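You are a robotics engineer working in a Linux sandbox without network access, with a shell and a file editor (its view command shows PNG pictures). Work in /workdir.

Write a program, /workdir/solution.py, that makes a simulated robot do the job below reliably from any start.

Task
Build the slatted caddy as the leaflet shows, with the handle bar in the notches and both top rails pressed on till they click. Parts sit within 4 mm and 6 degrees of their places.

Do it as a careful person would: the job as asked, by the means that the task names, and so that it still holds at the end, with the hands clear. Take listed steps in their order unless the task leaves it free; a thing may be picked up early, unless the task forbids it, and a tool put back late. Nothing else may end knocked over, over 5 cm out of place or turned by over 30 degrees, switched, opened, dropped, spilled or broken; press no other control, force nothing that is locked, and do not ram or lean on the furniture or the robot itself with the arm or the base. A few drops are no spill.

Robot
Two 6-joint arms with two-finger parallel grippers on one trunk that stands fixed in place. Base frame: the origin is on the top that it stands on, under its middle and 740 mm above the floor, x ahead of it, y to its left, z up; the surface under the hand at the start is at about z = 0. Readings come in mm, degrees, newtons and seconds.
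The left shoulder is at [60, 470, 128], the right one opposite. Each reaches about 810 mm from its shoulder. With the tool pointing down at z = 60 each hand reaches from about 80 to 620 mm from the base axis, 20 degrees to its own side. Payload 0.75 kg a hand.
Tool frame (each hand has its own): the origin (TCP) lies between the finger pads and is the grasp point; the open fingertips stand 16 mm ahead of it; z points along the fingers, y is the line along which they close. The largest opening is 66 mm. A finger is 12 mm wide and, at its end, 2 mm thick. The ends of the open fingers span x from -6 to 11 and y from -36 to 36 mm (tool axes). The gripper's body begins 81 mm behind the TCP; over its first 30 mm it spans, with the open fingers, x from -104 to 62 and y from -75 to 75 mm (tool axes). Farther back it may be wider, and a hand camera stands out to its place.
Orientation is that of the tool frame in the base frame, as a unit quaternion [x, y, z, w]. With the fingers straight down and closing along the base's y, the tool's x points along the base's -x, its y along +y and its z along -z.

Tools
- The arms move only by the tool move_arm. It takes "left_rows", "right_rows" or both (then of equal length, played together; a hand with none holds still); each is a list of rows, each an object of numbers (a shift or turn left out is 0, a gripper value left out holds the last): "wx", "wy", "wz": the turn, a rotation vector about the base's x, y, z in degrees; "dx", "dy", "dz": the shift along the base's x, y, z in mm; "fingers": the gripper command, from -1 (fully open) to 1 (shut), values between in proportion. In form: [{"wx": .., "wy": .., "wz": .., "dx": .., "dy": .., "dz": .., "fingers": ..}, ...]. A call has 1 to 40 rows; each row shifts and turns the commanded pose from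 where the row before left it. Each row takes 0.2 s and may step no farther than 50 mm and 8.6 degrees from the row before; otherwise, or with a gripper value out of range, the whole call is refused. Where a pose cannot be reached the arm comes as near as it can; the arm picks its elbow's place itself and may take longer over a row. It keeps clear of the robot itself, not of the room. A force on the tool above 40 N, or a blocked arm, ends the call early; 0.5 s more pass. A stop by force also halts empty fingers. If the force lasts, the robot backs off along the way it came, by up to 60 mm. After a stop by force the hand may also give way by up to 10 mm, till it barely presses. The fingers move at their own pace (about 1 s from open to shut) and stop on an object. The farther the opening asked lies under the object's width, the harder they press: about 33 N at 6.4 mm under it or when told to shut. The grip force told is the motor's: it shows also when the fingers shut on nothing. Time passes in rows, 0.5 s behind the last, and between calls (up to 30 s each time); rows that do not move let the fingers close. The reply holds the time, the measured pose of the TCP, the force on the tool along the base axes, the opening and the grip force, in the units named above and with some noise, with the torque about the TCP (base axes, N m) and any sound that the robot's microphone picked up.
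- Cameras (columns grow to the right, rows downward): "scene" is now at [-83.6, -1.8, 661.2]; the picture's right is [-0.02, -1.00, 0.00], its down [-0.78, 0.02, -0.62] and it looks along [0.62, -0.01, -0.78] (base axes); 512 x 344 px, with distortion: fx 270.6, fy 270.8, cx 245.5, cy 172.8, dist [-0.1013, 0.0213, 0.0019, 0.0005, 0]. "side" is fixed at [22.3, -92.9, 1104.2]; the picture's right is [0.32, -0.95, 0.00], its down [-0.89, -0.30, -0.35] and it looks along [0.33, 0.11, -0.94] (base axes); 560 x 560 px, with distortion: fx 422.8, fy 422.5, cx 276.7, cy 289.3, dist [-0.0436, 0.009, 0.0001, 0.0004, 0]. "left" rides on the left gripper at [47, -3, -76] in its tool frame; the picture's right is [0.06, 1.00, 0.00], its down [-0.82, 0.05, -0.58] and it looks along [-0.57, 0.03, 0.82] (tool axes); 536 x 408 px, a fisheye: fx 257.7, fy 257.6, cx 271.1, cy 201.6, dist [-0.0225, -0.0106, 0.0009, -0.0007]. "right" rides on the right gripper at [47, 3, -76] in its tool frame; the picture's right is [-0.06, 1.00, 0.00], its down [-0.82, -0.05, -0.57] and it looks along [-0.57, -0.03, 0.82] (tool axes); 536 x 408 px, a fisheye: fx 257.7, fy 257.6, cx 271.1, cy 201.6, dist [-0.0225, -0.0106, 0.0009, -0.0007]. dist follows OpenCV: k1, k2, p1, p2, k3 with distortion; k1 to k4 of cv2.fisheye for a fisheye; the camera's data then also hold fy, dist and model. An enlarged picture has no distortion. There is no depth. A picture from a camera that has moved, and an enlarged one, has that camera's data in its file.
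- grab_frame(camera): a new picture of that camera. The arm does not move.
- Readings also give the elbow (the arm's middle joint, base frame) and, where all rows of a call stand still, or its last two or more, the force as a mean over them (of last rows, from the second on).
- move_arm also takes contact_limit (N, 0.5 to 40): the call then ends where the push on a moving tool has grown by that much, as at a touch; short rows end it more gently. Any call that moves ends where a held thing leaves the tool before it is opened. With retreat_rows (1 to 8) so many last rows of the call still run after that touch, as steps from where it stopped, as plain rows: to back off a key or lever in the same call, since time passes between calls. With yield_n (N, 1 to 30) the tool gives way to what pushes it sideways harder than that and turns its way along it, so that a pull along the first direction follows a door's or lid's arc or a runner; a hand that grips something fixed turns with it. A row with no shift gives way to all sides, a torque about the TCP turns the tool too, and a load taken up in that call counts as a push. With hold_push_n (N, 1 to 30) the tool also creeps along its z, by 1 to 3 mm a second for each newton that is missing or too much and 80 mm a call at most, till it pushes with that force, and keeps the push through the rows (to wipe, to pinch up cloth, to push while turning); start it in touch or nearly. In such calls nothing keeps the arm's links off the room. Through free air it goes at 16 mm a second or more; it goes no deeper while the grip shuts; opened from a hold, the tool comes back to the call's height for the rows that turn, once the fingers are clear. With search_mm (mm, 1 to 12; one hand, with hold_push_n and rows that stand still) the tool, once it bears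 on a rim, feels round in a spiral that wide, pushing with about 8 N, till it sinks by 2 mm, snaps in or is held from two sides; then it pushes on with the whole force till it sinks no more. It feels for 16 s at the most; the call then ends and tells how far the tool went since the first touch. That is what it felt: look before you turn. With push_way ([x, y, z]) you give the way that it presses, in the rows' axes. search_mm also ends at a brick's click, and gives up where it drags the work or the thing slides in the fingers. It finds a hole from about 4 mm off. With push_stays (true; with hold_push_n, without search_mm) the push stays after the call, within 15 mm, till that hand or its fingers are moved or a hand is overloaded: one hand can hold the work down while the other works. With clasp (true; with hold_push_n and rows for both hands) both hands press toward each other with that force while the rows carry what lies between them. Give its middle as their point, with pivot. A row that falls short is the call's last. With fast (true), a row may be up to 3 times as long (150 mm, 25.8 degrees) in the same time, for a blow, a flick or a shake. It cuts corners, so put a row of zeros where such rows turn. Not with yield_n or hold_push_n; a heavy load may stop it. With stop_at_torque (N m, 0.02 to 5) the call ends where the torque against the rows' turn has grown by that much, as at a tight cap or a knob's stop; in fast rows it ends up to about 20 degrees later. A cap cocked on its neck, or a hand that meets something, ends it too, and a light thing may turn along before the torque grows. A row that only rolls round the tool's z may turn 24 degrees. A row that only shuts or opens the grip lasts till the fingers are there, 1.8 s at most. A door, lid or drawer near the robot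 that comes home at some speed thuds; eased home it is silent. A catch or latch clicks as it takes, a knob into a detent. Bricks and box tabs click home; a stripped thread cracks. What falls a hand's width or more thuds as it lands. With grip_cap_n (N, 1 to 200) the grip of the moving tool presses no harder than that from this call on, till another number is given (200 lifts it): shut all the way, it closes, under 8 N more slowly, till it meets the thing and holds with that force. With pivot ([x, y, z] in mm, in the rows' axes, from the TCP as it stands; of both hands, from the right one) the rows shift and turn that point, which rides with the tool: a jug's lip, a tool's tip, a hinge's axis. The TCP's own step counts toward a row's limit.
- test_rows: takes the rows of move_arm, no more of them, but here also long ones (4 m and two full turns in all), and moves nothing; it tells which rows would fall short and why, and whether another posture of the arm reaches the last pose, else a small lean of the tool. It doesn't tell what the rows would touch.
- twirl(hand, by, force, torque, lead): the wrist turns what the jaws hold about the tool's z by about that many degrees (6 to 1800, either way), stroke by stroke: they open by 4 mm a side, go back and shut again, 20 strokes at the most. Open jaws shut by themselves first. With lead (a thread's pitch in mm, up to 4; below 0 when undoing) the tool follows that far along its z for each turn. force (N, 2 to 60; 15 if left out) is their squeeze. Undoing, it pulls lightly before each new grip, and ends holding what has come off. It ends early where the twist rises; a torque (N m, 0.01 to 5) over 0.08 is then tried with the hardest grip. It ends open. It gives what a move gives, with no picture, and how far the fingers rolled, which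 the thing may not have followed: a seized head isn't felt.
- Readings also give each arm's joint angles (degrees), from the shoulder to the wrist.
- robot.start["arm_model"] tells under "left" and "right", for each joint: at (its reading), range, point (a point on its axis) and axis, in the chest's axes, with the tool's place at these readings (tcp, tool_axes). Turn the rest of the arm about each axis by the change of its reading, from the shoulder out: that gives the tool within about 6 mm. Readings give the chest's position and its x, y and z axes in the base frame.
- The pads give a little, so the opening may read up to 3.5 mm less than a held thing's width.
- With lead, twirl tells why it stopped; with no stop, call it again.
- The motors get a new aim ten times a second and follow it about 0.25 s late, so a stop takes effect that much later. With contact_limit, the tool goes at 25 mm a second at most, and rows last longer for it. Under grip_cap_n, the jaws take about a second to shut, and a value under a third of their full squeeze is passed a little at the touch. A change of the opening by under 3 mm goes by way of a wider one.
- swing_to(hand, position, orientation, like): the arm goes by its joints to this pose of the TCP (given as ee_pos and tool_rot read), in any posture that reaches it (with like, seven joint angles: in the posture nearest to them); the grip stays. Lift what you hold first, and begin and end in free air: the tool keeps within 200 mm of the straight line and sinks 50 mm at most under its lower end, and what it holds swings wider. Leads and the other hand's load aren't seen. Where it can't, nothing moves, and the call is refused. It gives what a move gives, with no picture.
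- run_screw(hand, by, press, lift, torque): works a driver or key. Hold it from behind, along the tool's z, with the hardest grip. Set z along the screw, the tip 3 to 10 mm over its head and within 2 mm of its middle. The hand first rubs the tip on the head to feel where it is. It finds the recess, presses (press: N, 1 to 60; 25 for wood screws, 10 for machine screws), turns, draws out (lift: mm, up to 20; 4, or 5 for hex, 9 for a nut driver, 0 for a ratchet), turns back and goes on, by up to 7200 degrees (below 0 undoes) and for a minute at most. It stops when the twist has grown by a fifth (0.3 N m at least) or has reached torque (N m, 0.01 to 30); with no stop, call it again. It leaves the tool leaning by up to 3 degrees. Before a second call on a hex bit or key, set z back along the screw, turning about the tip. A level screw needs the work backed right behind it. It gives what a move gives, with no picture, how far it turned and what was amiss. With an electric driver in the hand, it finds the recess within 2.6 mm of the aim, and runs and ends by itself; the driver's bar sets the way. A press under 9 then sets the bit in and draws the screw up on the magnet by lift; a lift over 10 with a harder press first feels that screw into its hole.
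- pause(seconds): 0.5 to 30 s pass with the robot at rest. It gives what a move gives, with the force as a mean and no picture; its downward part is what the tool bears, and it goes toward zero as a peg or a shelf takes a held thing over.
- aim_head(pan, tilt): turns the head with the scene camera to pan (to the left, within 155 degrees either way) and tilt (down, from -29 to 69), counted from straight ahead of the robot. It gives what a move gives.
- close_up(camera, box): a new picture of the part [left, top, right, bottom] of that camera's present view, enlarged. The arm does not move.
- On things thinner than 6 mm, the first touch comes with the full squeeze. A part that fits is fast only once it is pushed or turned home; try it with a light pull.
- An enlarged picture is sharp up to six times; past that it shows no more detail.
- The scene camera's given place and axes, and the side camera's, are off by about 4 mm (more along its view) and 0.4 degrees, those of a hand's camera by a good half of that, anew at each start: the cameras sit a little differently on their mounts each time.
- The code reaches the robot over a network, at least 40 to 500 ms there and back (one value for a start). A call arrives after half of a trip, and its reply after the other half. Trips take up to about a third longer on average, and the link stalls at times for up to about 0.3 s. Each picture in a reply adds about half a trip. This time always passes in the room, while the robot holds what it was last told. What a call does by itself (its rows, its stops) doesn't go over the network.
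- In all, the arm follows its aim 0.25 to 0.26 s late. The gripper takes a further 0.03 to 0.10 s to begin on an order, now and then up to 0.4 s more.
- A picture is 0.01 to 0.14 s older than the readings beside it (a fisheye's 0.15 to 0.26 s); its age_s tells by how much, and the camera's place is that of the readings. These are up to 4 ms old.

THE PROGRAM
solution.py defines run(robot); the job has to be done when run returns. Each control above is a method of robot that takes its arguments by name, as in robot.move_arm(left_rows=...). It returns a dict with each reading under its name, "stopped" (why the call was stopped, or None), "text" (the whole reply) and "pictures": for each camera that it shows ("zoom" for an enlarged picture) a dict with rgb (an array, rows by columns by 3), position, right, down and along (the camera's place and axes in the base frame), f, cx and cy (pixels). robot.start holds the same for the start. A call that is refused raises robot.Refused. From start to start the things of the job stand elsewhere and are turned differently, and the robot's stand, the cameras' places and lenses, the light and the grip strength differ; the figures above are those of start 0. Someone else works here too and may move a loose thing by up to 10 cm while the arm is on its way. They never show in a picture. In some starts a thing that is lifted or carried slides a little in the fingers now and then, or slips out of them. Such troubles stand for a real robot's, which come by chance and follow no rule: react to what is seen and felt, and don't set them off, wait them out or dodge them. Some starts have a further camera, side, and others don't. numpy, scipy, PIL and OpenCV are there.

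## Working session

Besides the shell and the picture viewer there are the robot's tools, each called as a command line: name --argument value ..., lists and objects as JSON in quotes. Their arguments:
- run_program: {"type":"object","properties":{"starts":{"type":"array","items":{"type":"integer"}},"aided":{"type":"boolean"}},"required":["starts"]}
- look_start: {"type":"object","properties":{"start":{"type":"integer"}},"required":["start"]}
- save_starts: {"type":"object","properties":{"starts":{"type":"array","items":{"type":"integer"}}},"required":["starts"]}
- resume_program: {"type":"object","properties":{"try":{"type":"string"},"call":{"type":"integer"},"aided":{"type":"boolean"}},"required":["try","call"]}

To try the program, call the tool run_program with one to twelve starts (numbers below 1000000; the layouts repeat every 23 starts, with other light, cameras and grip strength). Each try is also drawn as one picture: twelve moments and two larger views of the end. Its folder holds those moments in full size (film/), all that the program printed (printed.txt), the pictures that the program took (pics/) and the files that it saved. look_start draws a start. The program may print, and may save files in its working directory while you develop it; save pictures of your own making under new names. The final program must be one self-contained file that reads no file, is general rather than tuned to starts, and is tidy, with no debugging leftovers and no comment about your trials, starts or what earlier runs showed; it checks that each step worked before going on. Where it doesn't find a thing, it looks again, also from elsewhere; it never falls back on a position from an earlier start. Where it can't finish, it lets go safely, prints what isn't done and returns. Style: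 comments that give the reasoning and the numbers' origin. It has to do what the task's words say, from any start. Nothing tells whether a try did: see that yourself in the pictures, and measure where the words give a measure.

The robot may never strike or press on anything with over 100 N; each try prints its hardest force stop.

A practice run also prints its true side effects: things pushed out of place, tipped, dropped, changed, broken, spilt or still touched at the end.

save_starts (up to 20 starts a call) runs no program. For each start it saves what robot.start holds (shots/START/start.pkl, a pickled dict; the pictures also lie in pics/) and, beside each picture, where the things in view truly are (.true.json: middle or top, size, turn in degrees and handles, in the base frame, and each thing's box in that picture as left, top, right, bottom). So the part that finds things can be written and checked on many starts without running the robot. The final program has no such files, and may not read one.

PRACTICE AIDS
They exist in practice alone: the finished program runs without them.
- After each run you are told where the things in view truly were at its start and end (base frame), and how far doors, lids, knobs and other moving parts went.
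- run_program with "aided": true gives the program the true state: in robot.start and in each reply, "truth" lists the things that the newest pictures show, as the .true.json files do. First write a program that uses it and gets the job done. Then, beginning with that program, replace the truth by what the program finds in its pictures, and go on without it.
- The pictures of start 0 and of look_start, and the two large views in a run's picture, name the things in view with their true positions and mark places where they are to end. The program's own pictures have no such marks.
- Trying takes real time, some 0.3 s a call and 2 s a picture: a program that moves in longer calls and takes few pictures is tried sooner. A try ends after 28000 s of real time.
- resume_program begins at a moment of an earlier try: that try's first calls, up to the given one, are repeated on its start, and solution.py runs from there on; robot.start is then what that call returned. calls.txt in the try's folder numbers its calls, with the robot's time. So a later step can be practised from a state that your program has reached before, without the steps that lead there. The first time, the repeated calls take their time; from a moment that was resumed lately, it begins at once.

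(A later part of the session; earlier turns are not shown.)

```bash
cd /workdir && cat dev/p1_geom.py && cat dev/build.py && cat dev/sub.py
```

```text
"""Builds the slatted caddy: eight slats, the handle bar and two top rails.

The fits are tight (a 12 mm slat in a 13.3 mm groove) and the arms' readings are off by up to
a centimetre, so all aiming is done by sight. One Kalman filter holds the places of the parts
together with the errors of the arms and cameras; each picture updates it by matching the
edges of simple box models. Lengths are in mm, angles in degrees, forces in N.
"""
import re
from itertools import permutations, product

import cv2
import numpy as np
from scipy.spatial.transform import Rotation

X, Y, Z = np.eye(3)


# ------------------------------------------------------------------------------------ poses

def pose(place=(0, 0, 0), turn=(0, 0, 0)):
    """4 x 4 pose of a place and a rotation vector. Like all below, it works on stacks too."""
    place, turn = np.broadcast_arrays(np.asarray(place, float), np.asarray(turn, float))
    m = np.zeros(place.shape[:-1] + (4, 4))
    rotation = Rotation.from_rotvec(turn.reshape(-1, 3).copy(), degrees=True)
    m[..., :3, :3] = rotation.as_matrix().reshape(place.shape + (3,))
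    m[..., :3, 3] = place
    m[..., 3, 3] = 1
    return m


def about(axis, degrees):
    return pose(turn=np.multiply.outer(degrees, axis))


def inv(m):
    return np.linalg.inv(m)


def moved(m, points):
    return points @ np.swapaxes(m[..., :3, :3], -1, -2) + m[..., None, :3, 3]


def change(a, b):
    """Shift and rotation vector, in the common axes, that take pose a to pose b."""
    turn = Rotation.from_matrix(b[:3, :3] @ a[:3, :3].T).as_rotvec(degrees=True)
    return np.r_[b[:3, 3] - a[:3, 3], turn]


def changed(a, step):
    """The reverse of change()."""
    m = pose(turn=step[..., 3:]) @ a
    m[..., :3, 3] = a[..., :3, 3] + step[..., :3]
    return m


def on_table(x, y, yaw):
    x, y, yaw = np.broadcast_arrays(x, y, yaw)
    return pose(np.stack([x, y, 0 * x], -1), np.multiply.outer(yaw, Z))


def raised(m, height):
    return pose(np.multiply.outer(height, Z)) @ m


def backed(tool, length):
    """A tool pose drawn back along its fingers."""
    return tool @ pose(np.multiply.outer(length, -Z))


def heading(m):
    return np.degrees(np.arctan2(m[..., 1, 0], m[..., 0, 0]))


def norm(v):
    return np.linalg.norm(v, axis=-1)


def unit(v):
    return v / (norm(v)[..., None] + 1e-12)


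def sin(degrees):
    return np.sin(np.radians(degrees))


def angle(a, b):
    return np.degrees(np.arccos(np.clip((a * b).sum(-1), -1, 1)))


def grid(*axes):
    return np.stack(np.meshgrid(*axes, indexing="ij"), -1).reshape(-1, len(axes))


# ----------------------------------------------------------------------------------- shapes

def box(x, y, z):
    """Low and high corner from three spans; a single number is a span centred on zero."""
    return np.array([(-s / 2, s / 2) if np.isscalar(s) else sorted(s) for s in (x, y, z)]).T


def fill(boxes, step, inset=0.0):
    """Points throughout the boxes, at most step apart."""
    return np.vstack([grid(*[np.linspace(a + inset, b - inset, int((b - a) / step) + 2)
                             for a, b in one.T]) for one in boxes])


def distance(points, boxes):
    """From each point to the nearest box; negative inside of one."""
    out = np.maximum(boxes[:, 0] - points[..., None, :], points[..., None, :] - boxes[:, 1])
    return (norm(np.maximum(out, 0)) + np.minimum(out.max(-1), 0)).min(-1)


def entry(start, rays, boxes):
    """How many ray lengths from start each ray first enters a box (inf if never)."""
    ends = (boxes - start) / np.where(np.abs(rays) < 1e-9, 1e-9, rays)[:, None, None]
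    into, out = ends.min(2).max(-1), ends.max(2).min(-1)
    return np.where((into < out) & (into > 0), into, np.inf).min(1)


class Shape:
    """A union of boxes. A wooden one also has points along its outer edges, for matching."""

    def __init__(self, boxes, bevel=None, unmatched=(), warm=False):
        self.boxes = np.array([*boxes, *unmatched])
        self.hull = np.array([self.boxes[:, 0].min(0), self.boxes[:, 1].max(0)])
        self.size, self.corners = self.hull[1] - self.hull[0], grid(*self.hull.T)
        self.bevel = bevel
        self.wooden = bevel is not None
        self.warm = warm or self.wooden  # in colour: wood does not stand out against it
        if self.wooden:
            self.trace_edges(np.array(boxes))

    def trace_edges(self, boxes):
        rows = []
        for number, (one, a, i, j) in enumerate(product(boxes, range(3), (0, 1), (0, 1))):
            b, c = (a + 1) % 3, (a + 2) % 3
            way, first, second = np.eye(3)[[a, b, c]]
            low, high = one[:, a]
            for s in np.linspace(low + 2.5, high - 2.5, min(int((high - low) / 3), 30)):
                rows.append(np.r_[s * way + one[i, b] * first + one[j, c] * second, way,
                                  (2 * i - 1) * first, (2 * j - 1) * second, number])
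        rows = np.array(rows)
        # An outer edge has air in three of the four quadrants round it.
        for u, v in (1, -1), (-1, 1), (1, 1):
            beside = rows[:, :3] + 0.2 * (u * rows[:, 6:9] + v * rows[:, 9:12])
            rows = rows[distance(beside, boxes) > 0]
        self.points, self.ways, *self.faces = np.split(rows[:, :12], 4, axis=1)
        self.edge = rows[:, 12].astype(int)

    def outline(self, eye):
        """Per edge point: where the rounded edge shows from the eye, its outward direction,
        whether it faces the eye, and whether it is a rim (else a crease of two seen faces)."""
        a, b = self.faces
        sight = unit(eye - self.points)
        ca, cb = (sight * a).sum(1), (sight * b).sum(1)
        rim = ca * cb < 0
        out = unit(np.where(rim[:, None], np.abs(cb)[:, None] * a + np.abs(ca)[:, None] * b, a + b))
        return self.points + self.bevel * (out - a - b), out, (ca > 0) | (cb > 0), rim


# The caddy, measured by fitting these models to close pictures. The base's origin is under
# its plate, each other part's in its middle; x runs along the length and z up.
PLATE_TOP, POST_TOP, PEG_TOP = 16.0, 106.0, 119.0
POST_X, POST_Y, POST = 100.0, 62.0, 34.0
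GROOVE_WIDTH, GROOVE_DEPTH = 13.3, 8.0
PEG_X, PEG_Y = 103.0, 65.0
SLAT_HEIGHT, SLAT_THICK = 45.0, 12.0
NOTCH_WIDTH, NOTCH_DEPTH = 21.0, 17.0
CORNERS = list(product((-1, 1), repeat=2))


def base_shape():
    boxes, pegs = [box(240, 164, (0, PLATE_TOP))], []
    face, wall, floor = POST / 2, GROOVE_WIDTH / 2, GROOVE_DEPTH - POST / 2
    for sx, sy in CORNERS:
        # A post is its core and the cheeks of the grooves in its two inner faces.
        for x, y in [((floor, face), (floor, face)), ((-face, floor), (wall, face)),
                     ((wall, face), (-face, floor)), ((-face, -wall), (-face, -wall))]:
            boxes.append(box(sx * np.add(POST_X, x), sy * np.add(POST_Y, y), (PLATE_TOP, POST_TOP)))
        pegs.append(box(8, 8, (POST_TOP, PEG_TOP)) + (sx * PEG_X, sy * PEG_Y, 0))
    return Shape(boxes, 1.0, pegs)


def notched_shape():
    top = SLAT_HEIGHT / 2
    horns = [box((s * NOTCH_WIDTH / 2, s * 52), SLAT_THICK, SLAT_HEIGHT) for s in (-1, 1)]
    return Shape([box(NOTCH_WIDTH, SLAT_THICK, (-top, top - NOTCH_DEPTH)), *horns], 1.0)


SLOTS = 52.0 * np.arange(-1.5, 2)  # where a holder's four slats stand, along its y
HOLDER_FLOOR = 8.0


def holder_shape(width):
    ribs = [box(width, (y + s * 7, y + s * 13), (0, 20)) for y in SLOTS for s in (-1, 1)]
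    return Shape([box(width, 200, (0, HOLDER_FLOOR)), *ribs])


SHAPES = {
    "base": base_shape(),
    "long slat": Shape([box(179, SLAT_THICK, SLAT_HEIGHT)], 1.0),
    "end slat": Shape([box(104, SLAT_THICK, SLAT_HEIGHT)], 1.0),
    "notched slat": notched_shape(),
    "handle bar": Shape([box(186, 28, 17), box((93, 106), 20, 17), box((-93, -106), 20, 17)], 1.5),
    "top rail": Shape([box(164, 40, 15)], 1.5),
    "long holder": holder_shape(140),
    "end holder": holder_shape(80),
    # An A3 sheet, from the middle of its lower edge; the thickness stands for its prop.
    "leaflet": Shape([box((0, 60), 420, (0, 297))], warm=True),
}
LEAFLET_LEAN = 27.0
ROUND_LEAFLET = Shape([box((-10, 60), 450, (-10, 315))])  # with the error of its place
TABLE = box((-20, 730), (-660, 520), (-1, 0))  # the part of it on which things may lie

# The robot, read off pictures of it; only good enough to tell what it hides or would hit.
POLE = Shape([box(90, 90, (0, 25)), box((-45, 28), 60, (0, 110)), box((-75, 5), 55, (110, 230))])
PEDESTAL = Shape([box(190, 110, (0, 20)), box(110, 190, (0, 20)), box(150, 150, (0, 20)),
                  box(110, 110, (0, 80)), box(70, 100, (0, 155))])
UPPER_ARM = Shape([box(40, 60, (0, 320)), box((-20, 85), 100, (275, 325))])
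FOREARM = Shape([box(45, 50, (0, 320)), box(50, 80, (200, 320))])
WRIST = Shape([box(44, 156, (-104, -81)), box((30, 64), 34, (-99, -79)),
               box((-135, 0), 44, (-155, -103)), box(76, 80, (-225, -100))])


def finger_shape(opening):
    """The two tapering fingers as stairs: z span, x span, and y span beyond the pad."""
    stairs = [((16, 4), (-5, 10), (0, 5)), ((4, -10), (-10, 13), (0, 10)),
              ((-10, -25), (-17, 19), (1, 15)), ((-25, -40), (-25, 26), (3, 21)),
              ((-40, -81), (-31, 31), (5, 32))]
    return Shape([box(x, s * np.add(opening / 2, y), z) for z, x, y in stairs for s in (-1, 1)])


# ------------------------------------------------------------------------------- kinematics

# From the start's arm model: the elbow is 300 along and 60 across the upper arm, the forearm
# is 300 long, and the TCP 199.8 beyond the wrist.
ELBOW, FOREARM_LENGTH, HAND_LENGTH = np.array([60.0, 0, 300]), 300.0, 199.8
JOINT_RANGE = np.array([[-175, -104, 15, -175, 8, -175], [175, 70, 178, 175, 126, 175]])
DOWN = about(Y, 180)  # the tool pointing straight down


class Chain:
    """Forward and inverse kinematics of one arm, elbow up and wrist bent down."""

    def __init__(self, side):
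        self.sense = -1 if side == "left" else 1  # the left arm's roll joints are mirrored
        self.shoulder = np.array([60, -470.0 * self.sense, 128])

    def links(self, q):
        """Frames of the upper arm, the forearm and the tool."""
        q, roll = np.moveaxis(np.asarray(q, float), -1, 0), self.sense * Z
        upper = pose(self.shoulder) @ about(roll, q[0]) @ about(Y, q[1])
        fore = upper @ pose(ELBOW) @ about(Y, q[2])
        wrist = fore @ pose(FOREARM_LENGTH * Z) @ about(roll, q[3]) @ about(Y, q[4])
        return upper, fore, wrist @ about(roll, q[5]) @ pose(HAND_LENGTH * Z)

    def tool(self, q):
        return self.links(q)[2]

    def wrist(self, tool):
        """The wrist's place, from the shoulder."""
        return tool[..., :3, 3] - HAND_LENGTH * tool[..., :3, 2] - self.shoulder

    def solve(self, tool):
        """Joint angles for a tool pose; too far a pose gives a straight elbow, out of range."""
        w, upper, kink = self.wrist(tool), norm(ELBOW), np.arctan2(ELBOW[0], ELBOW[2])
        cosine = (norm(w) ** 2 - upper ** 2 - FOREARM_LENGTH ** 2) / (2 * upper * FOREARM_LENGTH)
        bend = np.arccos(np.clip(cosine, -1, 1))
        lean = np.arctan2(norm(w[..., :2]), w[..., 2]) - np.arctan2(
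            FOREARM_LENGTH * np.sin(bend), upper + FOREARM_LENGTH * np.cos(bend))
        pan = np.arctan2(w[..., 1], w[..., 0])
        r = about(Y, -np.degrees(lean + bend)) @ about(Z, -np.degrees(pan)) @ tool
        return np.degrees(np.stack([
            self.sense * pan, lean - kink, bend + kink,
            self.sense * np.arctan2(r[..., 1, 2], r[..., 0, 2]),
            np.arccos(np.clip(r[..., 2, 2], -1, 1)),
            self.sense * np.arctan2(r[..., 2, 1], -r[..., 2, 0])], -1))


def joint_room(q):
    """Degrees left to the nearest joint limit."""
    return np.minimum(q - JOINT_RANGE[0], JOINT_RANGE[1] - q).min(-1)
import glob, sys, os, re
src=''.join(open(f).read() for f in sorted(glob.glob('/workdir/dev/p[0-9]_*.py')))
if sys.argv[1:]==['final']: src=''.join(l for l in src.splitlines(True) if not l.rstrip().endswith('#D'))
else:
    R={}
    for a in sys.argv[1:]:
        d,c=a.split('/'); c=c[2:-4]
        t=re.search(r'^\[%s (\d+)s\]'%c, open('/workdir/runs/%s/dbg.txt'%d).read(), re.M).group(1)
        R[int(t)]='/workdir/runs/'+a
    src+=open('/workdir/dev/wrap.py').read()+'LIMIT=%s\n'%os.environ.get('LIMIT',1800)+'SHOVE=%s; DROPS=%s\n'%(os.environ.get('SHOVE',0),os.environ.get('DROPS',0))+'RESUME=%r\n'%R
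compile(src,'s','exec'); open('/workdir/solution.py','w').write(src)
def sub(p, *pairs):
    p='/workdir/dev/'+p; s=open(p).read()
    for a,b in zip(pairs[::2],pairs[1::2]):
        assert s.count(a)==1,(s.count(a),a)
        s=s.replace(a,b)
    open(p,'w').write(s)
def between(p,a,b,new):
    """replace from the start of a up to (not including) b"""
    p='/workdir/dev/'+p; s=open(p).read(); assert s.count(a)==1,(s.count(a),a); i=s.index(a); j=s.index(b,i+1) if b else len(s)
    open(p,'w').write(s[:i]+new+s[j:])
```

```bash
cd /workdir && cat dev/p2_vision.py
```

```text
# ----------------------------------------------------------------------------------- seeing

class Picture:
    """An enlarged, hence undistorted, picture. camera.at() gives the camera's true pose."""

    def __init__(self, data, camera):
        self.camera, self.f = camera, data["f"]
        self.centre = np.array([data["cx"], data["cy"]])
        self.size = np.array(data["rgb"].shape[1::-1])
        rgb = cv2.GaussianBlur(data["rgb"].astype(np.float32), (0, 0), 0.7)
        self.light = rgb.mean(2)
        # Wood is the only warm thing on the teal table, in sun and in shade alike.
        warm = rgb[..., 0] - rgb[..., 1:].mean(2)
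        self.warmth = warm / (self.light + 15)
        self.layers = np.dstack([self.light, warm, cv2.GaussianBlur(self.light, (0, 0), 3) + 15])

    def pixels(self, points):
        """Of points in the camera's frame."""
        return points[..., :2] / np.maximum(points[..., 2:], 1e-3) * self.f + self.centre

    def shows(self, pixels, border=3):
        return ((pixels > border) & (pixels < self.size - 1 - border)).all(-1)

    def steps(self, pixels, normals, reach, free):
        """The four clearest edges within reach along each normal: offsets and strengths (0..1).

        A free rim, which has no wood behind it, must be a fall in warmth. That ignores shadows
        and grain. Any other edge is wood on wood and may be a step of either kind and sign.
        """
        span = np.arange(-int(reach.max()) - 2, int(reach.max()) + 2.1, 0.5)
        line = pixels[:, None] + span[:, None] * normals[:, None]
        along = normals[:, None, ::-1] * (1, -1)
        profile = np.mean([cv2.remap(self.layers, (line + k * along).astype(np.float32), None,
                                     cv2.INTER_LINEAR, borderMode=cv2.BORDER_REPLICATE)
                           for k in (-1.5, 0, 1.5)], 0)
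        light, warm = np.moveaxis(np.gradient(profile[..., :2], 0.5, axis=1) / profile[..., 2:], 2, 0)
        step = np.where(free[:, None], -warm, np.hypot(0.6 * light, warm))
        before, step, after, span = step[:, :-2], step[:, 1:-1], step[:, 2:], span[1:-1]
        peak = (step > before) & (step >= after) & (np.abs(span) < reach[:, None])
        offset = span + 0.25 * (before - after) / np.minimum(before - 2 * step + after, -1e-9)
        # Grain and noise change by about 1 % a pixel, a clear edge by 6 % or more.
        step = np.maximum(step * peak - 0.008, 0)
        strength = step / (step + 0.04)
        best = np.argsort(-strength * np.exp(-(span / reach[:, None]) ** 2), axis=1)[:, :4]
        return np.take_along_axis(offset, best, 1), np.take_along_axis(strength, best, 1)


class Edges:
    """The model edges that a picture should show, and the steps found near each point."""

    def __init__(self, world, picture, things, state, root, spread):
        camera = picture.camera.at(state)
        bodies = world.bodies(state)
        others = [body for body in bodies if body[2].wooden and body[0] not in things]
        nudged = state + 0.01 * root.T  # for the slopes, by each independent error in turn
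        to_camera = inv(picture.camera.at(nudged))
        columns = []
        for number, thing in enumerate(things):
            shape, frame = thing.shape, thing.at(state)
            view = inv(camera) @ frame
            points, out, facing, rim = shape.outline(inv(view)[:3, 3])
            seen = moved(view, points)
            pixels, scale = picture.pixels(seen), picture.f / np.maximum(seen[:, 2], 1)
            i = np.flatnonzero(facing & (seen[:, 2] > 20) & picture.shows(pixels))
            corner = shape.points[i] + 0.3 * (shape.faces[0][i] + shape.faces[1][i])
            i = i[cast(bodies, camera[:3, 3], moved(frame, corner))[0] > 0.999]
            beside = points[i] + out[i] * (1.2 + 1.5 / scale[i, None])
            depth, warm = cast(bodies, camera[:3, 3], moved(frame, beside))
            way = picture.pixels(moved(view, points[i] + shape.ways[i])) - pixels[i]
            normal = unit(way)[:, ::-1] * (1, -1)
            outward = picture.pixels(moved(view, beside)) - pixels[i]
            normal *= np.where((normal * outward).sum(1) < 0, -1, 1)[:, None]
            shifts = picture.pixels(moved(to_camera @ thing.at(nudged), points[i])) - pixels[i]
            # An edge is left out where something nearer crowds it, or where the rim of other
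            # wood runs close behind it: the two would be mixed up.
            behind = [cast(others, camera[:3, 3], moved(frame, points[i] + k * (beside - points[i])))[1]
                      for k in (-1.2, 0, 1.2)]
            keep = (depth > 0.98) & (np.any(behind, 0) == np.all(behind, 0))
            columns.append([column[keep] for column in (
                pixels[i], normal, scale[i], rim[i], rim[i] & ~warm, np.full(len(i), number),
                1000 * number + shape.edge[i], (shifts * normal).sum(-1).T / 0.01,
                np.minimum(norm(way) / scale[i], 1))])
        (self.pixels, self.normals, self.scale, self.rim, self.free, self.owner, self.edge,
         self.slopes, self.stretch) = (np.concatenate(column) for column in zip(*columns))
        self.trust = np.where(self.free, 1.0, np.where(self.rim, 0.5, 0.2)) * self.stretch
        if len(self.pixels):
            self.reach = np.minimum(3 * spread * norm(self.slopes) + 3 + self.scale, 90)
            self.offsets, self.strengths = picture.steps(
                self.pixels, self.normals, self.reach, self.free)

    def pull(self, shift, slack):
        """For points shifted along their normals: how well a step lies within slack (mm) of
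        each, where it lies, and that slack in pixels."""
        width = np.hypot(slack * self.scale, 0.8)
        near = self.strengths * np.exp(-0.5 * ((self.offsets - shift[..., None]) / width[:, None]) ** 2)
        return near.sum(-1), (near * self.offsets).sum(-1) / (near.sum(-1) + 1e-12), width

    def search(self, error, spread):
        """The best step of the errors, by narrowing in from 48 starts, as the nearest edges
        need not be the right ones. Only the eight ways that move the edges most are tried."""
        ways = np.linalg.svd(self.slopes, full_matrices=False)[2][:8]
        slopes, before = self.slopes @ ways.T, ways @ error
        steps = spread * np.random.default_rng(0).normal(size=(48, len(ways)))
        steps[0] = 0
        widest = max(0.6 * spread * np.median(norm(slopes) / self.scale), 0.8)
        for slack in np.geomspace(widest, 0.5, 10):
            match, target, width = self.pull(steps @ slopes.T, slack)
            # Points along one edge are not independent: a third of them count.
            weighted = (self.trust / 3 * match / (match + 0.15) / width ** 2)[..., None] * slopes
            steps = np.linalg.solve(np.eye(len(ways)) + slopes.T @ weighted,
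                                    (target[:, None] @ weighted - before).swapaxes(1, 2))[..., 0]
        match = self.pull(steps @ slopes.T, 0.5)[0]
        score = np.log1p(match / 0.15) @ self.trust / 3 - 0.5 * norm(steps + before) ** 2
        return steps[score.argmax()] @ ways

    def refine(self, error):
        """Least-squares step of the errors, and the information that the picture gives."""
        step = np.zeros(len(error))
        group = np.unique(self.edge, return_inverse=True)[1]
        member = np.eye(group.max() + 1)[group].T
        # Light on the bevel shifts a whole edge by some tenths of a mm, least so a free rim.
        bias = np.hypot(np.where(self.free, 0.25, np.where(self.rim, 0.4, 0.8)) * self.scale, 0.25)
        for slack in 0.6, 0.4, 0.3, 0.3:
            match, target, _ = self.pull(self.slopes @ step, slack)
            weight = self.trust * match ** 2 / (match ** 2 + 0.1) / 0.6 ** 2
            shared = member * weight * bias
            shared /= np.sqrt(1 + shared @ bias)[:, None]
            common = shared @ self.slopes
            information = self.slopes.T * weight @ self.slopes - common.T @ common
            gain = self.slopes.T @ (weight * target) - common.T @ (shared @ target)
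            step = np.linalg.solve(np.eye(len(error)) + information, gain - error)
        return step, information

    def support(self, step, which):
        """The share of these points' rims that the picture bears out (NaN if there are few)."""
        match = self.pull(self.slopes @ step, 0.6)[0]
        weight = (self.trust * self.rim * which) ** 2
        if weight.sum() < 2:
            return np.nan
        # A short edge tells nearly as much as a long one.
        weight /= np.sqrt(3 + np.bincount(self.edge)[self.edge])
        return weight @ np.minimum(match / 0.25, 1) / weight.sum()


def cast(bodies, eye, points):
    """Along the sight lines through the points: where the first body is met (1 is at the
    point, inf nowhere), and whether that body is warm in colour."""
    depth, warm = np.full(len(points), np.inf), np.zeros(len(points), bool)
    for _, frame, shape in bodies:
        start, rays = (eye - frame[:3, 3]) @ frame[:3, :3], (points - eye) @ frame[:3, :3]
        i = np.arange(len(points))
        if distance(start, shape.hull[None]) > 0:
            i = i[entry(start, rays, shape.hull[None]) < depth]
        met = entry(start, rays[i], shape.boxes)
        i, met = i[met < depth[i]], met[met < depth[i]]
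        depth[i], warm[i] = met, shape.warm
    return depth, warm


def grown(mask, by):
    return cv2.dilate(mask.astype(np.uint8), np.ones((2 * by + 1, 2 * by + 1))) > 0


def look_up(image, pixels):
    return cv2.remap(image, pixels.astype(np.float32), None, cv2.INTER_LINEAR)


def woodiness(tint):
    """From -1 to 1. Grey is about 0.25 warmer than the table, the palest wood 0.35."""
    return np.clip((tint - 0.28) / 0.08, -1, 1)


class Thing:
    """Anything with an uncertain pose: a nominal pose on a parent (None is the table), and six
    errors in the parent's axes that live in the world's state."""

    def __init__(self, world, kind):
        self.world, self.kind, self.shape = world, kind, SHAPES.get(kind)
        self.errors = world.add_errors(np.zeros(6))
        self.parent = self.nominal = None
        self.support = np.nan  # in the last picture that it was matched in
        self.last_place = None  # once it is lost

    def put(self, parent, nominal, sigmas):
        self.parent, self.nominal = parent, nominal
        self.world.forget(self.errors, np.zeros(6))
        if nominal is not None:
            self.loosen(sigmas)

    def loosen(self, sigmas):
        """Allows for shifts along and turns about its own axes; in a hand, the tool's."""
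        frame, held = self.local(), self.parent in self.world.arms
        axes, lever = (np.eye(3), frame[:3, 3]) if held else (frame[:3, :3].T, np.zeros(3))
        ways = np.block([[axes, 0 * axes], [np.radians(np.cross(axes, lever)), axes]])
        self.world.loosen(self.errors, np.diag(sigmas) @ ways)

    def local(self, state=None):
        return changed(self.nominal, (self.world.state if state is None else state)[..., self.errors])

    def at(self, state=None):
        return self.parent.at(state) @ self.local(state) if self.parent else self.local(state)

    def corners(self):
        return moved(self.at(), self.shape.corners)

    @property
    def known(self):
        return self.nominal is not None and (not self.parent or self.parent.known)


class World:
    """The Kalman filter over all errors, and the bodies that hide and block."""

    def __init__(self):
        self.state, self.covariance = np.zeros(0), np.zeros((0, 0))
        self.things, self.arms = [], []
        self.clicks = 0  # rails heard to snap on, less those heard to pop off

    def add_errors(self, sigmas):
        errors = len(self.state) + np.arange(len(sigmas))
        self.state = np.pad(self.state, (0, len(sigmas)))
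        self.covariance = np.pad(self.covariance, (0, len(sigmas)))
        self.loosen(errors, sigmas)
        return errors

    def add(self, kind):
        self.things.append(Thing(self, kind))
        return self.things[-1]

    def loosen(self, errors, spread):
        """spread holds a sigma for each error, or a row for each way in which they change."""
        ways = np.diag(spread) if np.ndim(spread) == 1 else spread
        self.covariance[np.ix_(errors, errors)] += ways.T @ ways

    def forget(self, errors, sigmas, keep=0.0):
        """Lets the errors fade to the share keep, towards a fresh spread of sigmas."""
        self.state[errors] *= keep
        self.covariance[errors] *= keep
        self.covariance[:, errors] *= keep
        self.loosen(errors, np.multiply(sigmas, np.sqrt(1 - keep ** 2)))

    def bodies(self, state=None):
        """Owner, pose and shape of all that is known to be there."""
        things = [(thing, thing.at(state), thing.shape) for thing in self.things if thing.known]
        return things + [(None, pose(), POLE)] + [
            body for arm in self.arms for body in arm.bodies(state)]

    def on(self, parent):
        return [thing for thing in self.things if thing.parent is parent and thing.known]

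    def fit(self, picture, things, least=0.6):
        """Matches the things' edges in the picture. Returns the share of their rims that is
        found, and takes the fit into the state if that share is at least least."""
        values, vectors = np.linalg.eigh(self.covariance)
        root = (vectors * np.sqrt(np.maximum(values, 0)))[:, values > 1e-8]
        error = np.zeros(root.shape[1])  # in standard deviations
        for thing in things:
            thing.support = np.nan
        for spread in 1.0, 0.35, 0.0:
            edges = Edges(self, picture, things, self.state + root @ error, root, spread)
            if len(edges.pixels) < 10:
                return 0.0
            step, information = (edges.search(error, spread), None) if spread else edges.refine(error)
            error += step
        for number, thing in enumerate(things):
            thing.support = edges.support(step, edges.owner == number)
        support = np.nan_to_num(edges.support(step, True))
        if support >= least:
            self.state = self.state + root @ error
            self.covariance = root @ np.linalg.solve(np.eye(len(error)) + information, root.T)
        return support

    def track(self, thing, pictures, spreads, least=0.0, arm=None):
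        """Fits a thing that may have moved by one of these spreads. A wider one offers more
        false edges, so it has to explain the pictures clearly better. Returns the support,
        which is NaN if the thing is hidden; below least, nothing is learnt.

        A false match in one picture would spoil the next, so both orders are tried. With the
        wider spreads the arm is doubted too: in a new posture it can be a centimetre from
        where the filter has it."""
        before, best, things = (self.state, self.covariance), None, self.group(thing)
        supports = {}  # a pose that hides the thing from a picture gains nothing by that
        for spread, order in product(spreads, permutations(pictures)):
            self.state, self.covariance = (one.copy() for one in before)
            thing.loosen(spread)
            if arm and spread is not spreads[0]:
                self.loosen(arm.rest, 7 * UNMODELLED)
            for picture in order:
                support = self.fit(picture, things)
                if any(np.isfinite(one.support) for one in things):
                    supports[picture] = support
            support = np.mean([*supports.values()] or np.nan)
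            if best is None or support > best[0] + 0.08:
                best = support, self.state, self.covariance
            if not best[0] < 0.9:
                break
        support, self.state, self.covariance = best
        if least and not support >= least:
            self.state, self.covariance = before
        return support

    def group(self, thing):
        """The wooden things that move as one with this thing."""
        return [one for one in (thing, *self.on(thing)) if one.shape.wooden]

    def expect(self, picture):
        """Per pixel: the depth of the known body that shows (inf if none does), whether that is
        wooden, whether a stray part could be told there, and how much warmer than the table it
        is. None can be told beyond the table, before the leaflet with its pictures of the
        parts, or before the robot, whose model is rough."""
        camera, bodies = picture.camera.at(), self.bodies()
        eye, shape = camera[:3, 3], -(-picture.size[::-1] // 2)
        pixels = 2 * grid(*map(np.arange, shape))[:, ::-1] + 0.5
        ahead = moved(camera, np.c_[(pixels - picture.centre) / picture.f, np.ones(len(pixels))])
        depth, wooden = cast(bodies, eye, ahead)
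        floor = eye + (ahead - eye) * eye[2] / np.maximum(eye[2] - ahead[:, 2:], 1e-6)
        table = np.isinf(depth) & (distance(floor, TABLE[None]) < 1)
        masks = [(owner, frame, ROUND_LEAFLET if one is SHAPES["leaflet"] else one)
                 for owner, frame, one in bodies if owner not in self.things or owner.kind == "leaflet"]
        masked = cast(masks, eye, ahead)[0]
        plain = (table | np.isfinite(depth)) & (np.isinf(masked) | (masked > depth))
        warmth = picture.warmth[::2, ::2].ravel()
        tint = picture.warmth - (np.percentile(warmth[table], 35) if table.any() else 0)
        return *(cv2.resize(one.reshape(shape).astype(np.float32), picture.size,
                            interpolation=cv2.INTER_NEAREST) for one in (depth, wooden, plain)), tint

    def tint(self, picture):
        """Per pixel, how much warmer than the table it is; NaN where a known body shows."""
        depth, _, _, tint = self.expect(picture)
        return np.where(grown(np.isfinite(depth), 2), np.nan, tint)

    def guesses(self, picture, evidence, inner, outer, spots, yaws):
        """Poses on the table, best first, that put the inner points on evidence (-1..1) and
        the outer ones off it."""
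        view, evidence = inv(picture.camera.at()), np.nan_to_num(evidence)

        def mean(frames, points):
            return look_up(evidence, picture.pixels(moved(view @ frames, points))).mean(1)

        middle = (inner - inner.mean(0))[::4] * (0.3, 0.3, 1) + inner.mean(0)
        spots = spots[np.argsort(-mean(on_table(*spots.T, 0), middle))[:800]]
        frames = on_table(*spots.T[..., None], yaws)
        scores = np.concatenate([mean(row, inner) - 0.5 * mean(row, outer) for row in frames])
        frames = frames.reshape(-1, 4, 4)
        while scores.max() > 0.3:  # of 1.5 for a thing in full view
            best = frames[scores.argmax()]
            yield best
            scores[(norm(frames[:, :2, 3] - best[:2, 3]) < 25)
                   & (np.abs(sin(heading(frames) - heading(best))) < 0.25)] = 0

    def guess_wood(self, picture, points, rest):
        """Likely poses of a lost thing with these inner points, lying turned by rest."""
        points = moved(rest, points)
        low, high = points.min(0) - 14, points.max(0) + 14
        ring = fill([box((low[0], high[0]), (low[1], high[1]), (5, 5))], 12)
        ring = ring[((ring == low) | (ring == high)).any(1)]
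        evidence = woodiness(self.tint(picture))
        spots = grid(*[np.arange(*span, 9) for span in TABLE.T[:2]])
        for frame in self.guesses(picture, evidence, points, ring, spots, np.arange(0, 180, 6)):
            yield frame @ rest

    def guess_leaflet(self, picture):
        """The leaflet is only an obstacle. Its lower part, which stands out against the table,
        places it well enough. It faces the robot, and wood before it says nothing."""
        tint, rest = self.tint(picture), about(Y, LEAFLET_LEAN)
        evidence = np.where(tint > 0.45, 0, np.clip((tint - 0.14) / 0.07, -1, 1))
        inner = moved(rest, grid([0], np.linspace(-204, 204, 13), [6, 16, 50, 85, 120]))
        outer = np.r_[moved(rest, grid([0], [-232, -218, 218, 232], [6, 30, 60, 90])),
                      grid([-20, -8], np.linspace(-204, 204, 13), [0])]
        spots = grid(np.arange(350, 650, 10), np.arange(-300, 300, 12))
        for frame in self.guesses(picture, evidence, inner, outer, spots, np.arange(-24, 25, 3)):
            yield frame @ rest


class Clues:
    """The wood and the edges in a picture that nothing known explains."""

    def __init__(self, world, picture):
        self.picture, self.camera = picture, picture.camera.at()
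        depth, wooden, plain, tint = world.expect(picture)
        wood = woodiness(tint)
        wood = np.where(grown(wooden, 2), np.minimum(wood, 0) + 0.05, wood)
        # A plane's inverse depth is linear in the picture, so any bend in it is a known edge.
        bends = np.abs(cv2.Laplacian(self.camera[2, 3] / depth[::2, ::2], -1)) > 2e-4
        known = grown(cv2.resize(bends.astype(np.uint8), picture.size), 1)
        gy, gx = np.gradient(picture.layers[..., :2] * (0.6, 1), axis=(0, 1)) / picture.layers[..., 2:]
        # Doubling a gradient's angle makes it the same for both signs of a step.
        lines = ((gx + 1j * gy) ** 2).sum(-1)
        lines *= ~known / (np.abs(lines) + 0.02 ** 2)
        self.sharp = np.dstack([wood, lines.real, lines.imag]).astype(np.float32) * plain[..., None]
        self.evidence, self.depth = self.sharp, np.minimum(depth, 1e4)

    def blur(self, size):
        """By so many mm on the table."""
        self.evidence = cv2.GaussianBlur(self.sharp, (0, 0), max(size * self.picture.f / self.camera[2, 3], 1))

    def places(self, random, count):
        """Random places not far over the table, most of them where the clues are."""
        odds = (self.sharp[..., 0].clip(0) + norm(self.sharp[..., 1:]) + 0.01).astype(float)
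        pixels = np.c_[np.divmod(random.choice(odds.size, count, p=odds.ravel() / odds.sum()),
                                 odds.shape[1])[::-1]]
        rays = np.c_[(pixels - self.picture.centre) / self.picture.f, np.ones(count)] @ self.camera[:3, :3].T
        drops = self.camera[2, 3] - random.exponential(40, (count, 1)).clip(0, 140)
        return self.camera[:2, 3] + rays[:, :2] * drops / np.maximum(-rays[:, 2:], 0.1)

    def score(self, frames, shape, points, areas):
        """In square mm of unexplained wood; a mm of clear edge counts as 12."""
        views = inv(self.camera) @ frames
        sight = unit(inv(views)[:, :3, 3])

        def sample(points):
            seen = moved(views, points)
            pixels = self.picture.pixels(seen).clip(-9, 9999)
            shown = seen[..., 2] < look_up(self.depth, pixels) + 3
            return look_up(self.evidence, pixels) * shown[..., None], pixels, seen[..., 2]

        wood = (sample(points)[0][..., 0] * (sight @ areas.T).clip(0)).sum(1)
        found, pixels, depth = sample(shape.points[::2])
        way = self.picture.pixels(moved(views, shape.points[::2] + shape.ways[::2])) - pixels
        way = (way[..., 0] + 1j * way[..., 1]) * depth / self.picture.f
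        across = -way ** 2 / (np.abs(way) + 1e-9)
        facing = np.maximum(*(sight @ face[::2].T for face in shape.faces)) > 0
        edges = (found[..., 1] * across.real + found[..., 2] * across.imag) * facing
        return wood + 12 * edges @ (2 * np.maximum(np.abs(shape.ways[::2]) @ shape.size / 30, 3))


class FallenSearch:
    """Looks for a part that may lie anyhow: on the table, or on or against other things.

    A candidate is a place (x, y), a yaw, a pitch and a roll; it is lowered until it rests on
    something, and scores for the clues that it explains.
    """
    CELL = 2.0  # of the map of heights

    def __init__(self, world, pictures, shape):
        self.shape, self.clues = shape, [Clues(world, picture) for picture in pictures]
        spans = [np.arange(*span, self.CELL) for span in TABLE.T[:2]]
        solid = [body for body in world.bodies() if body[0] not in world.arms]
        met = cast(solid, 1e6 * Z, grid(*spans, [0]))[0]
        self.relief = (1e6 * (1 - met)).clip(0).reshape(len(spans[0]), -1).T.astype(np.float32)

        # Points on the hull's six faces, each with its share of the area along its normal.
        points, areas = [], []
        for axis, side in product(range(3), (0, 1)):
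            face = shape.hull.copy()
            face[:, axis] = shape.hull[side, axis]
            points.append(grid(*[np.linspace(*span, 2 * int(np.ptp(span) / 8) + 3)[1::2] for span in face.T]))
            share = (2 * side - 1) * shape.size.prod() / shape.size[axis] / len(points[-1])
            areas.append(np.tile(share * np.eye(3)[axis], (len(points[-1]), 1)))
        solid = distance(np.vstack(points), shape.boxes) < 4.5  # not in a notch
        self.points, self.areas = np.vstack(points)[solid], np.vstack(areas)[solid]

    def rest(self, candidates):
        x, y, yaw, pitch, roll = candidates.T
        frames = on_table(x, y, yaw) @ about(Y, pitch) @ about(X, roll)
        # Slimmed by 2 mm, a part finds its way into a slot or up to a wall.
        skin = moved(frames, self.points * (1 - 4 / self.shape.size))
        under = look_up(self.relief, (skin[..., :2] - TABLE[0, :2]) / self.CELL)
        lowest = moved(frames, self.shape.corners)[..., 2].min(1)
        frames[:, 2, 3] = np.maximum((under - skin[..., 2]).max(1) + 2, -lowest)
        return frames

    def score(self, frames):
        scores = [one.score(frames, self.shape, self.points, self.areas) for one in self.clues]
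        return np.mean(scores, 0) - 5 * frames[:, 2, 3]  # things tend to lie low

    def guesses(self, least, favoured=()):
        """Poses, best first, from many random walks uphill in ever sharper pictures. The
        favoured poses, in grooves or on pegs, are too narrow for a walk to find."""
        random, count = np.random.default_rng(0), 8000
        places = np.vstack([one.places(random, count // len(self.clues)) for one in self.clues])
        tilted = random.random((count, 2)) < (0.4, 0.5)
        tilts = np.where(tilted, random.normal(size=(count, 2)) * (45, 90), (0, 90))
        candidates = np.c_[places, 360 * random.random(count), tilts]
        for keep, size in (600, 10), (150, 6), (60, 3.5), (30, 2), (30, 1):
            for one in self.clues:
                one.blur(0.4 * size)
            scores = self.score(self.rest(candidates))
            best = self.distinct(self.rest(candidates), scores, keep, size)
            candidates, scores = candidates[best], scores[best]
            for _ in range(12):
                # Most steps change only some of the five numbers, as ridges are narrow.
                shape = (1200 // len(best), *candidates.shape)
                steps = random.normal(size=shape) * (random.random(shape) < 0.5) * (1, 1, 1.2, 1.2, 3)
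                tried = (candidates + size * steps).reshape(-1, 5)
                found = self.score(self.rest(tried)).reshape(shape[:2])
                better = found.max(0) > scores
                winners = tried.reshape(shape)[found.argmax(0), np.arange(len(best))]
                candidates[better], scores[better] = winners[better], found.max(0)[better]
        frames = np.array([*self.rest(candidates), *favoured])
        bonus = np.where(np.arange(len(frames)) < len(candidates), 1, 1.3)
        frames = np.r_[frames, frames @ about(X, 180)]  # the notch may be on the other side
        scores = self.score(frames) * np.r_[bonus, 0.98 * bonus]
        best = self.distinct(frames, scores, 3, 8)
        debug("fallen", *[(frames[i, :3, 3].round().tolist(), frames[i, 2, :3].round(1).tolist(), round(scores[i]), int(i % len(bonus) >= len(candidates))) for i in best])  #D
        return frames[best][scores[best] > least]

    def shortlist(self, frames):
        """The best few of given poses, which may be some 3 mm apart."""
        for one in self.clues:
            one.blur(2.5)
        return frames[self.distinct(frames, self.score(frames), 5, 8)]

    def distinct(self, frames, scores, count, apart):
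        """The best few whose boxes differ by more than apart."""
        extent = frames[:, :3, :3] * self.shape.size ** 0.5 @ frames[:, :3, :3].swapaxes(1, 2)
        marks, chosen = np.c_[frames[:, :3, 3], 4 * extent.reshape(-1, 9)], []
        for i in np.argsort(-scores):
            if len(chosen) < count and (not chosen or norm(marks[chosen] - marks[i]).min() > apart):
                chosen.append(i)
        return np.array(chosen)
```

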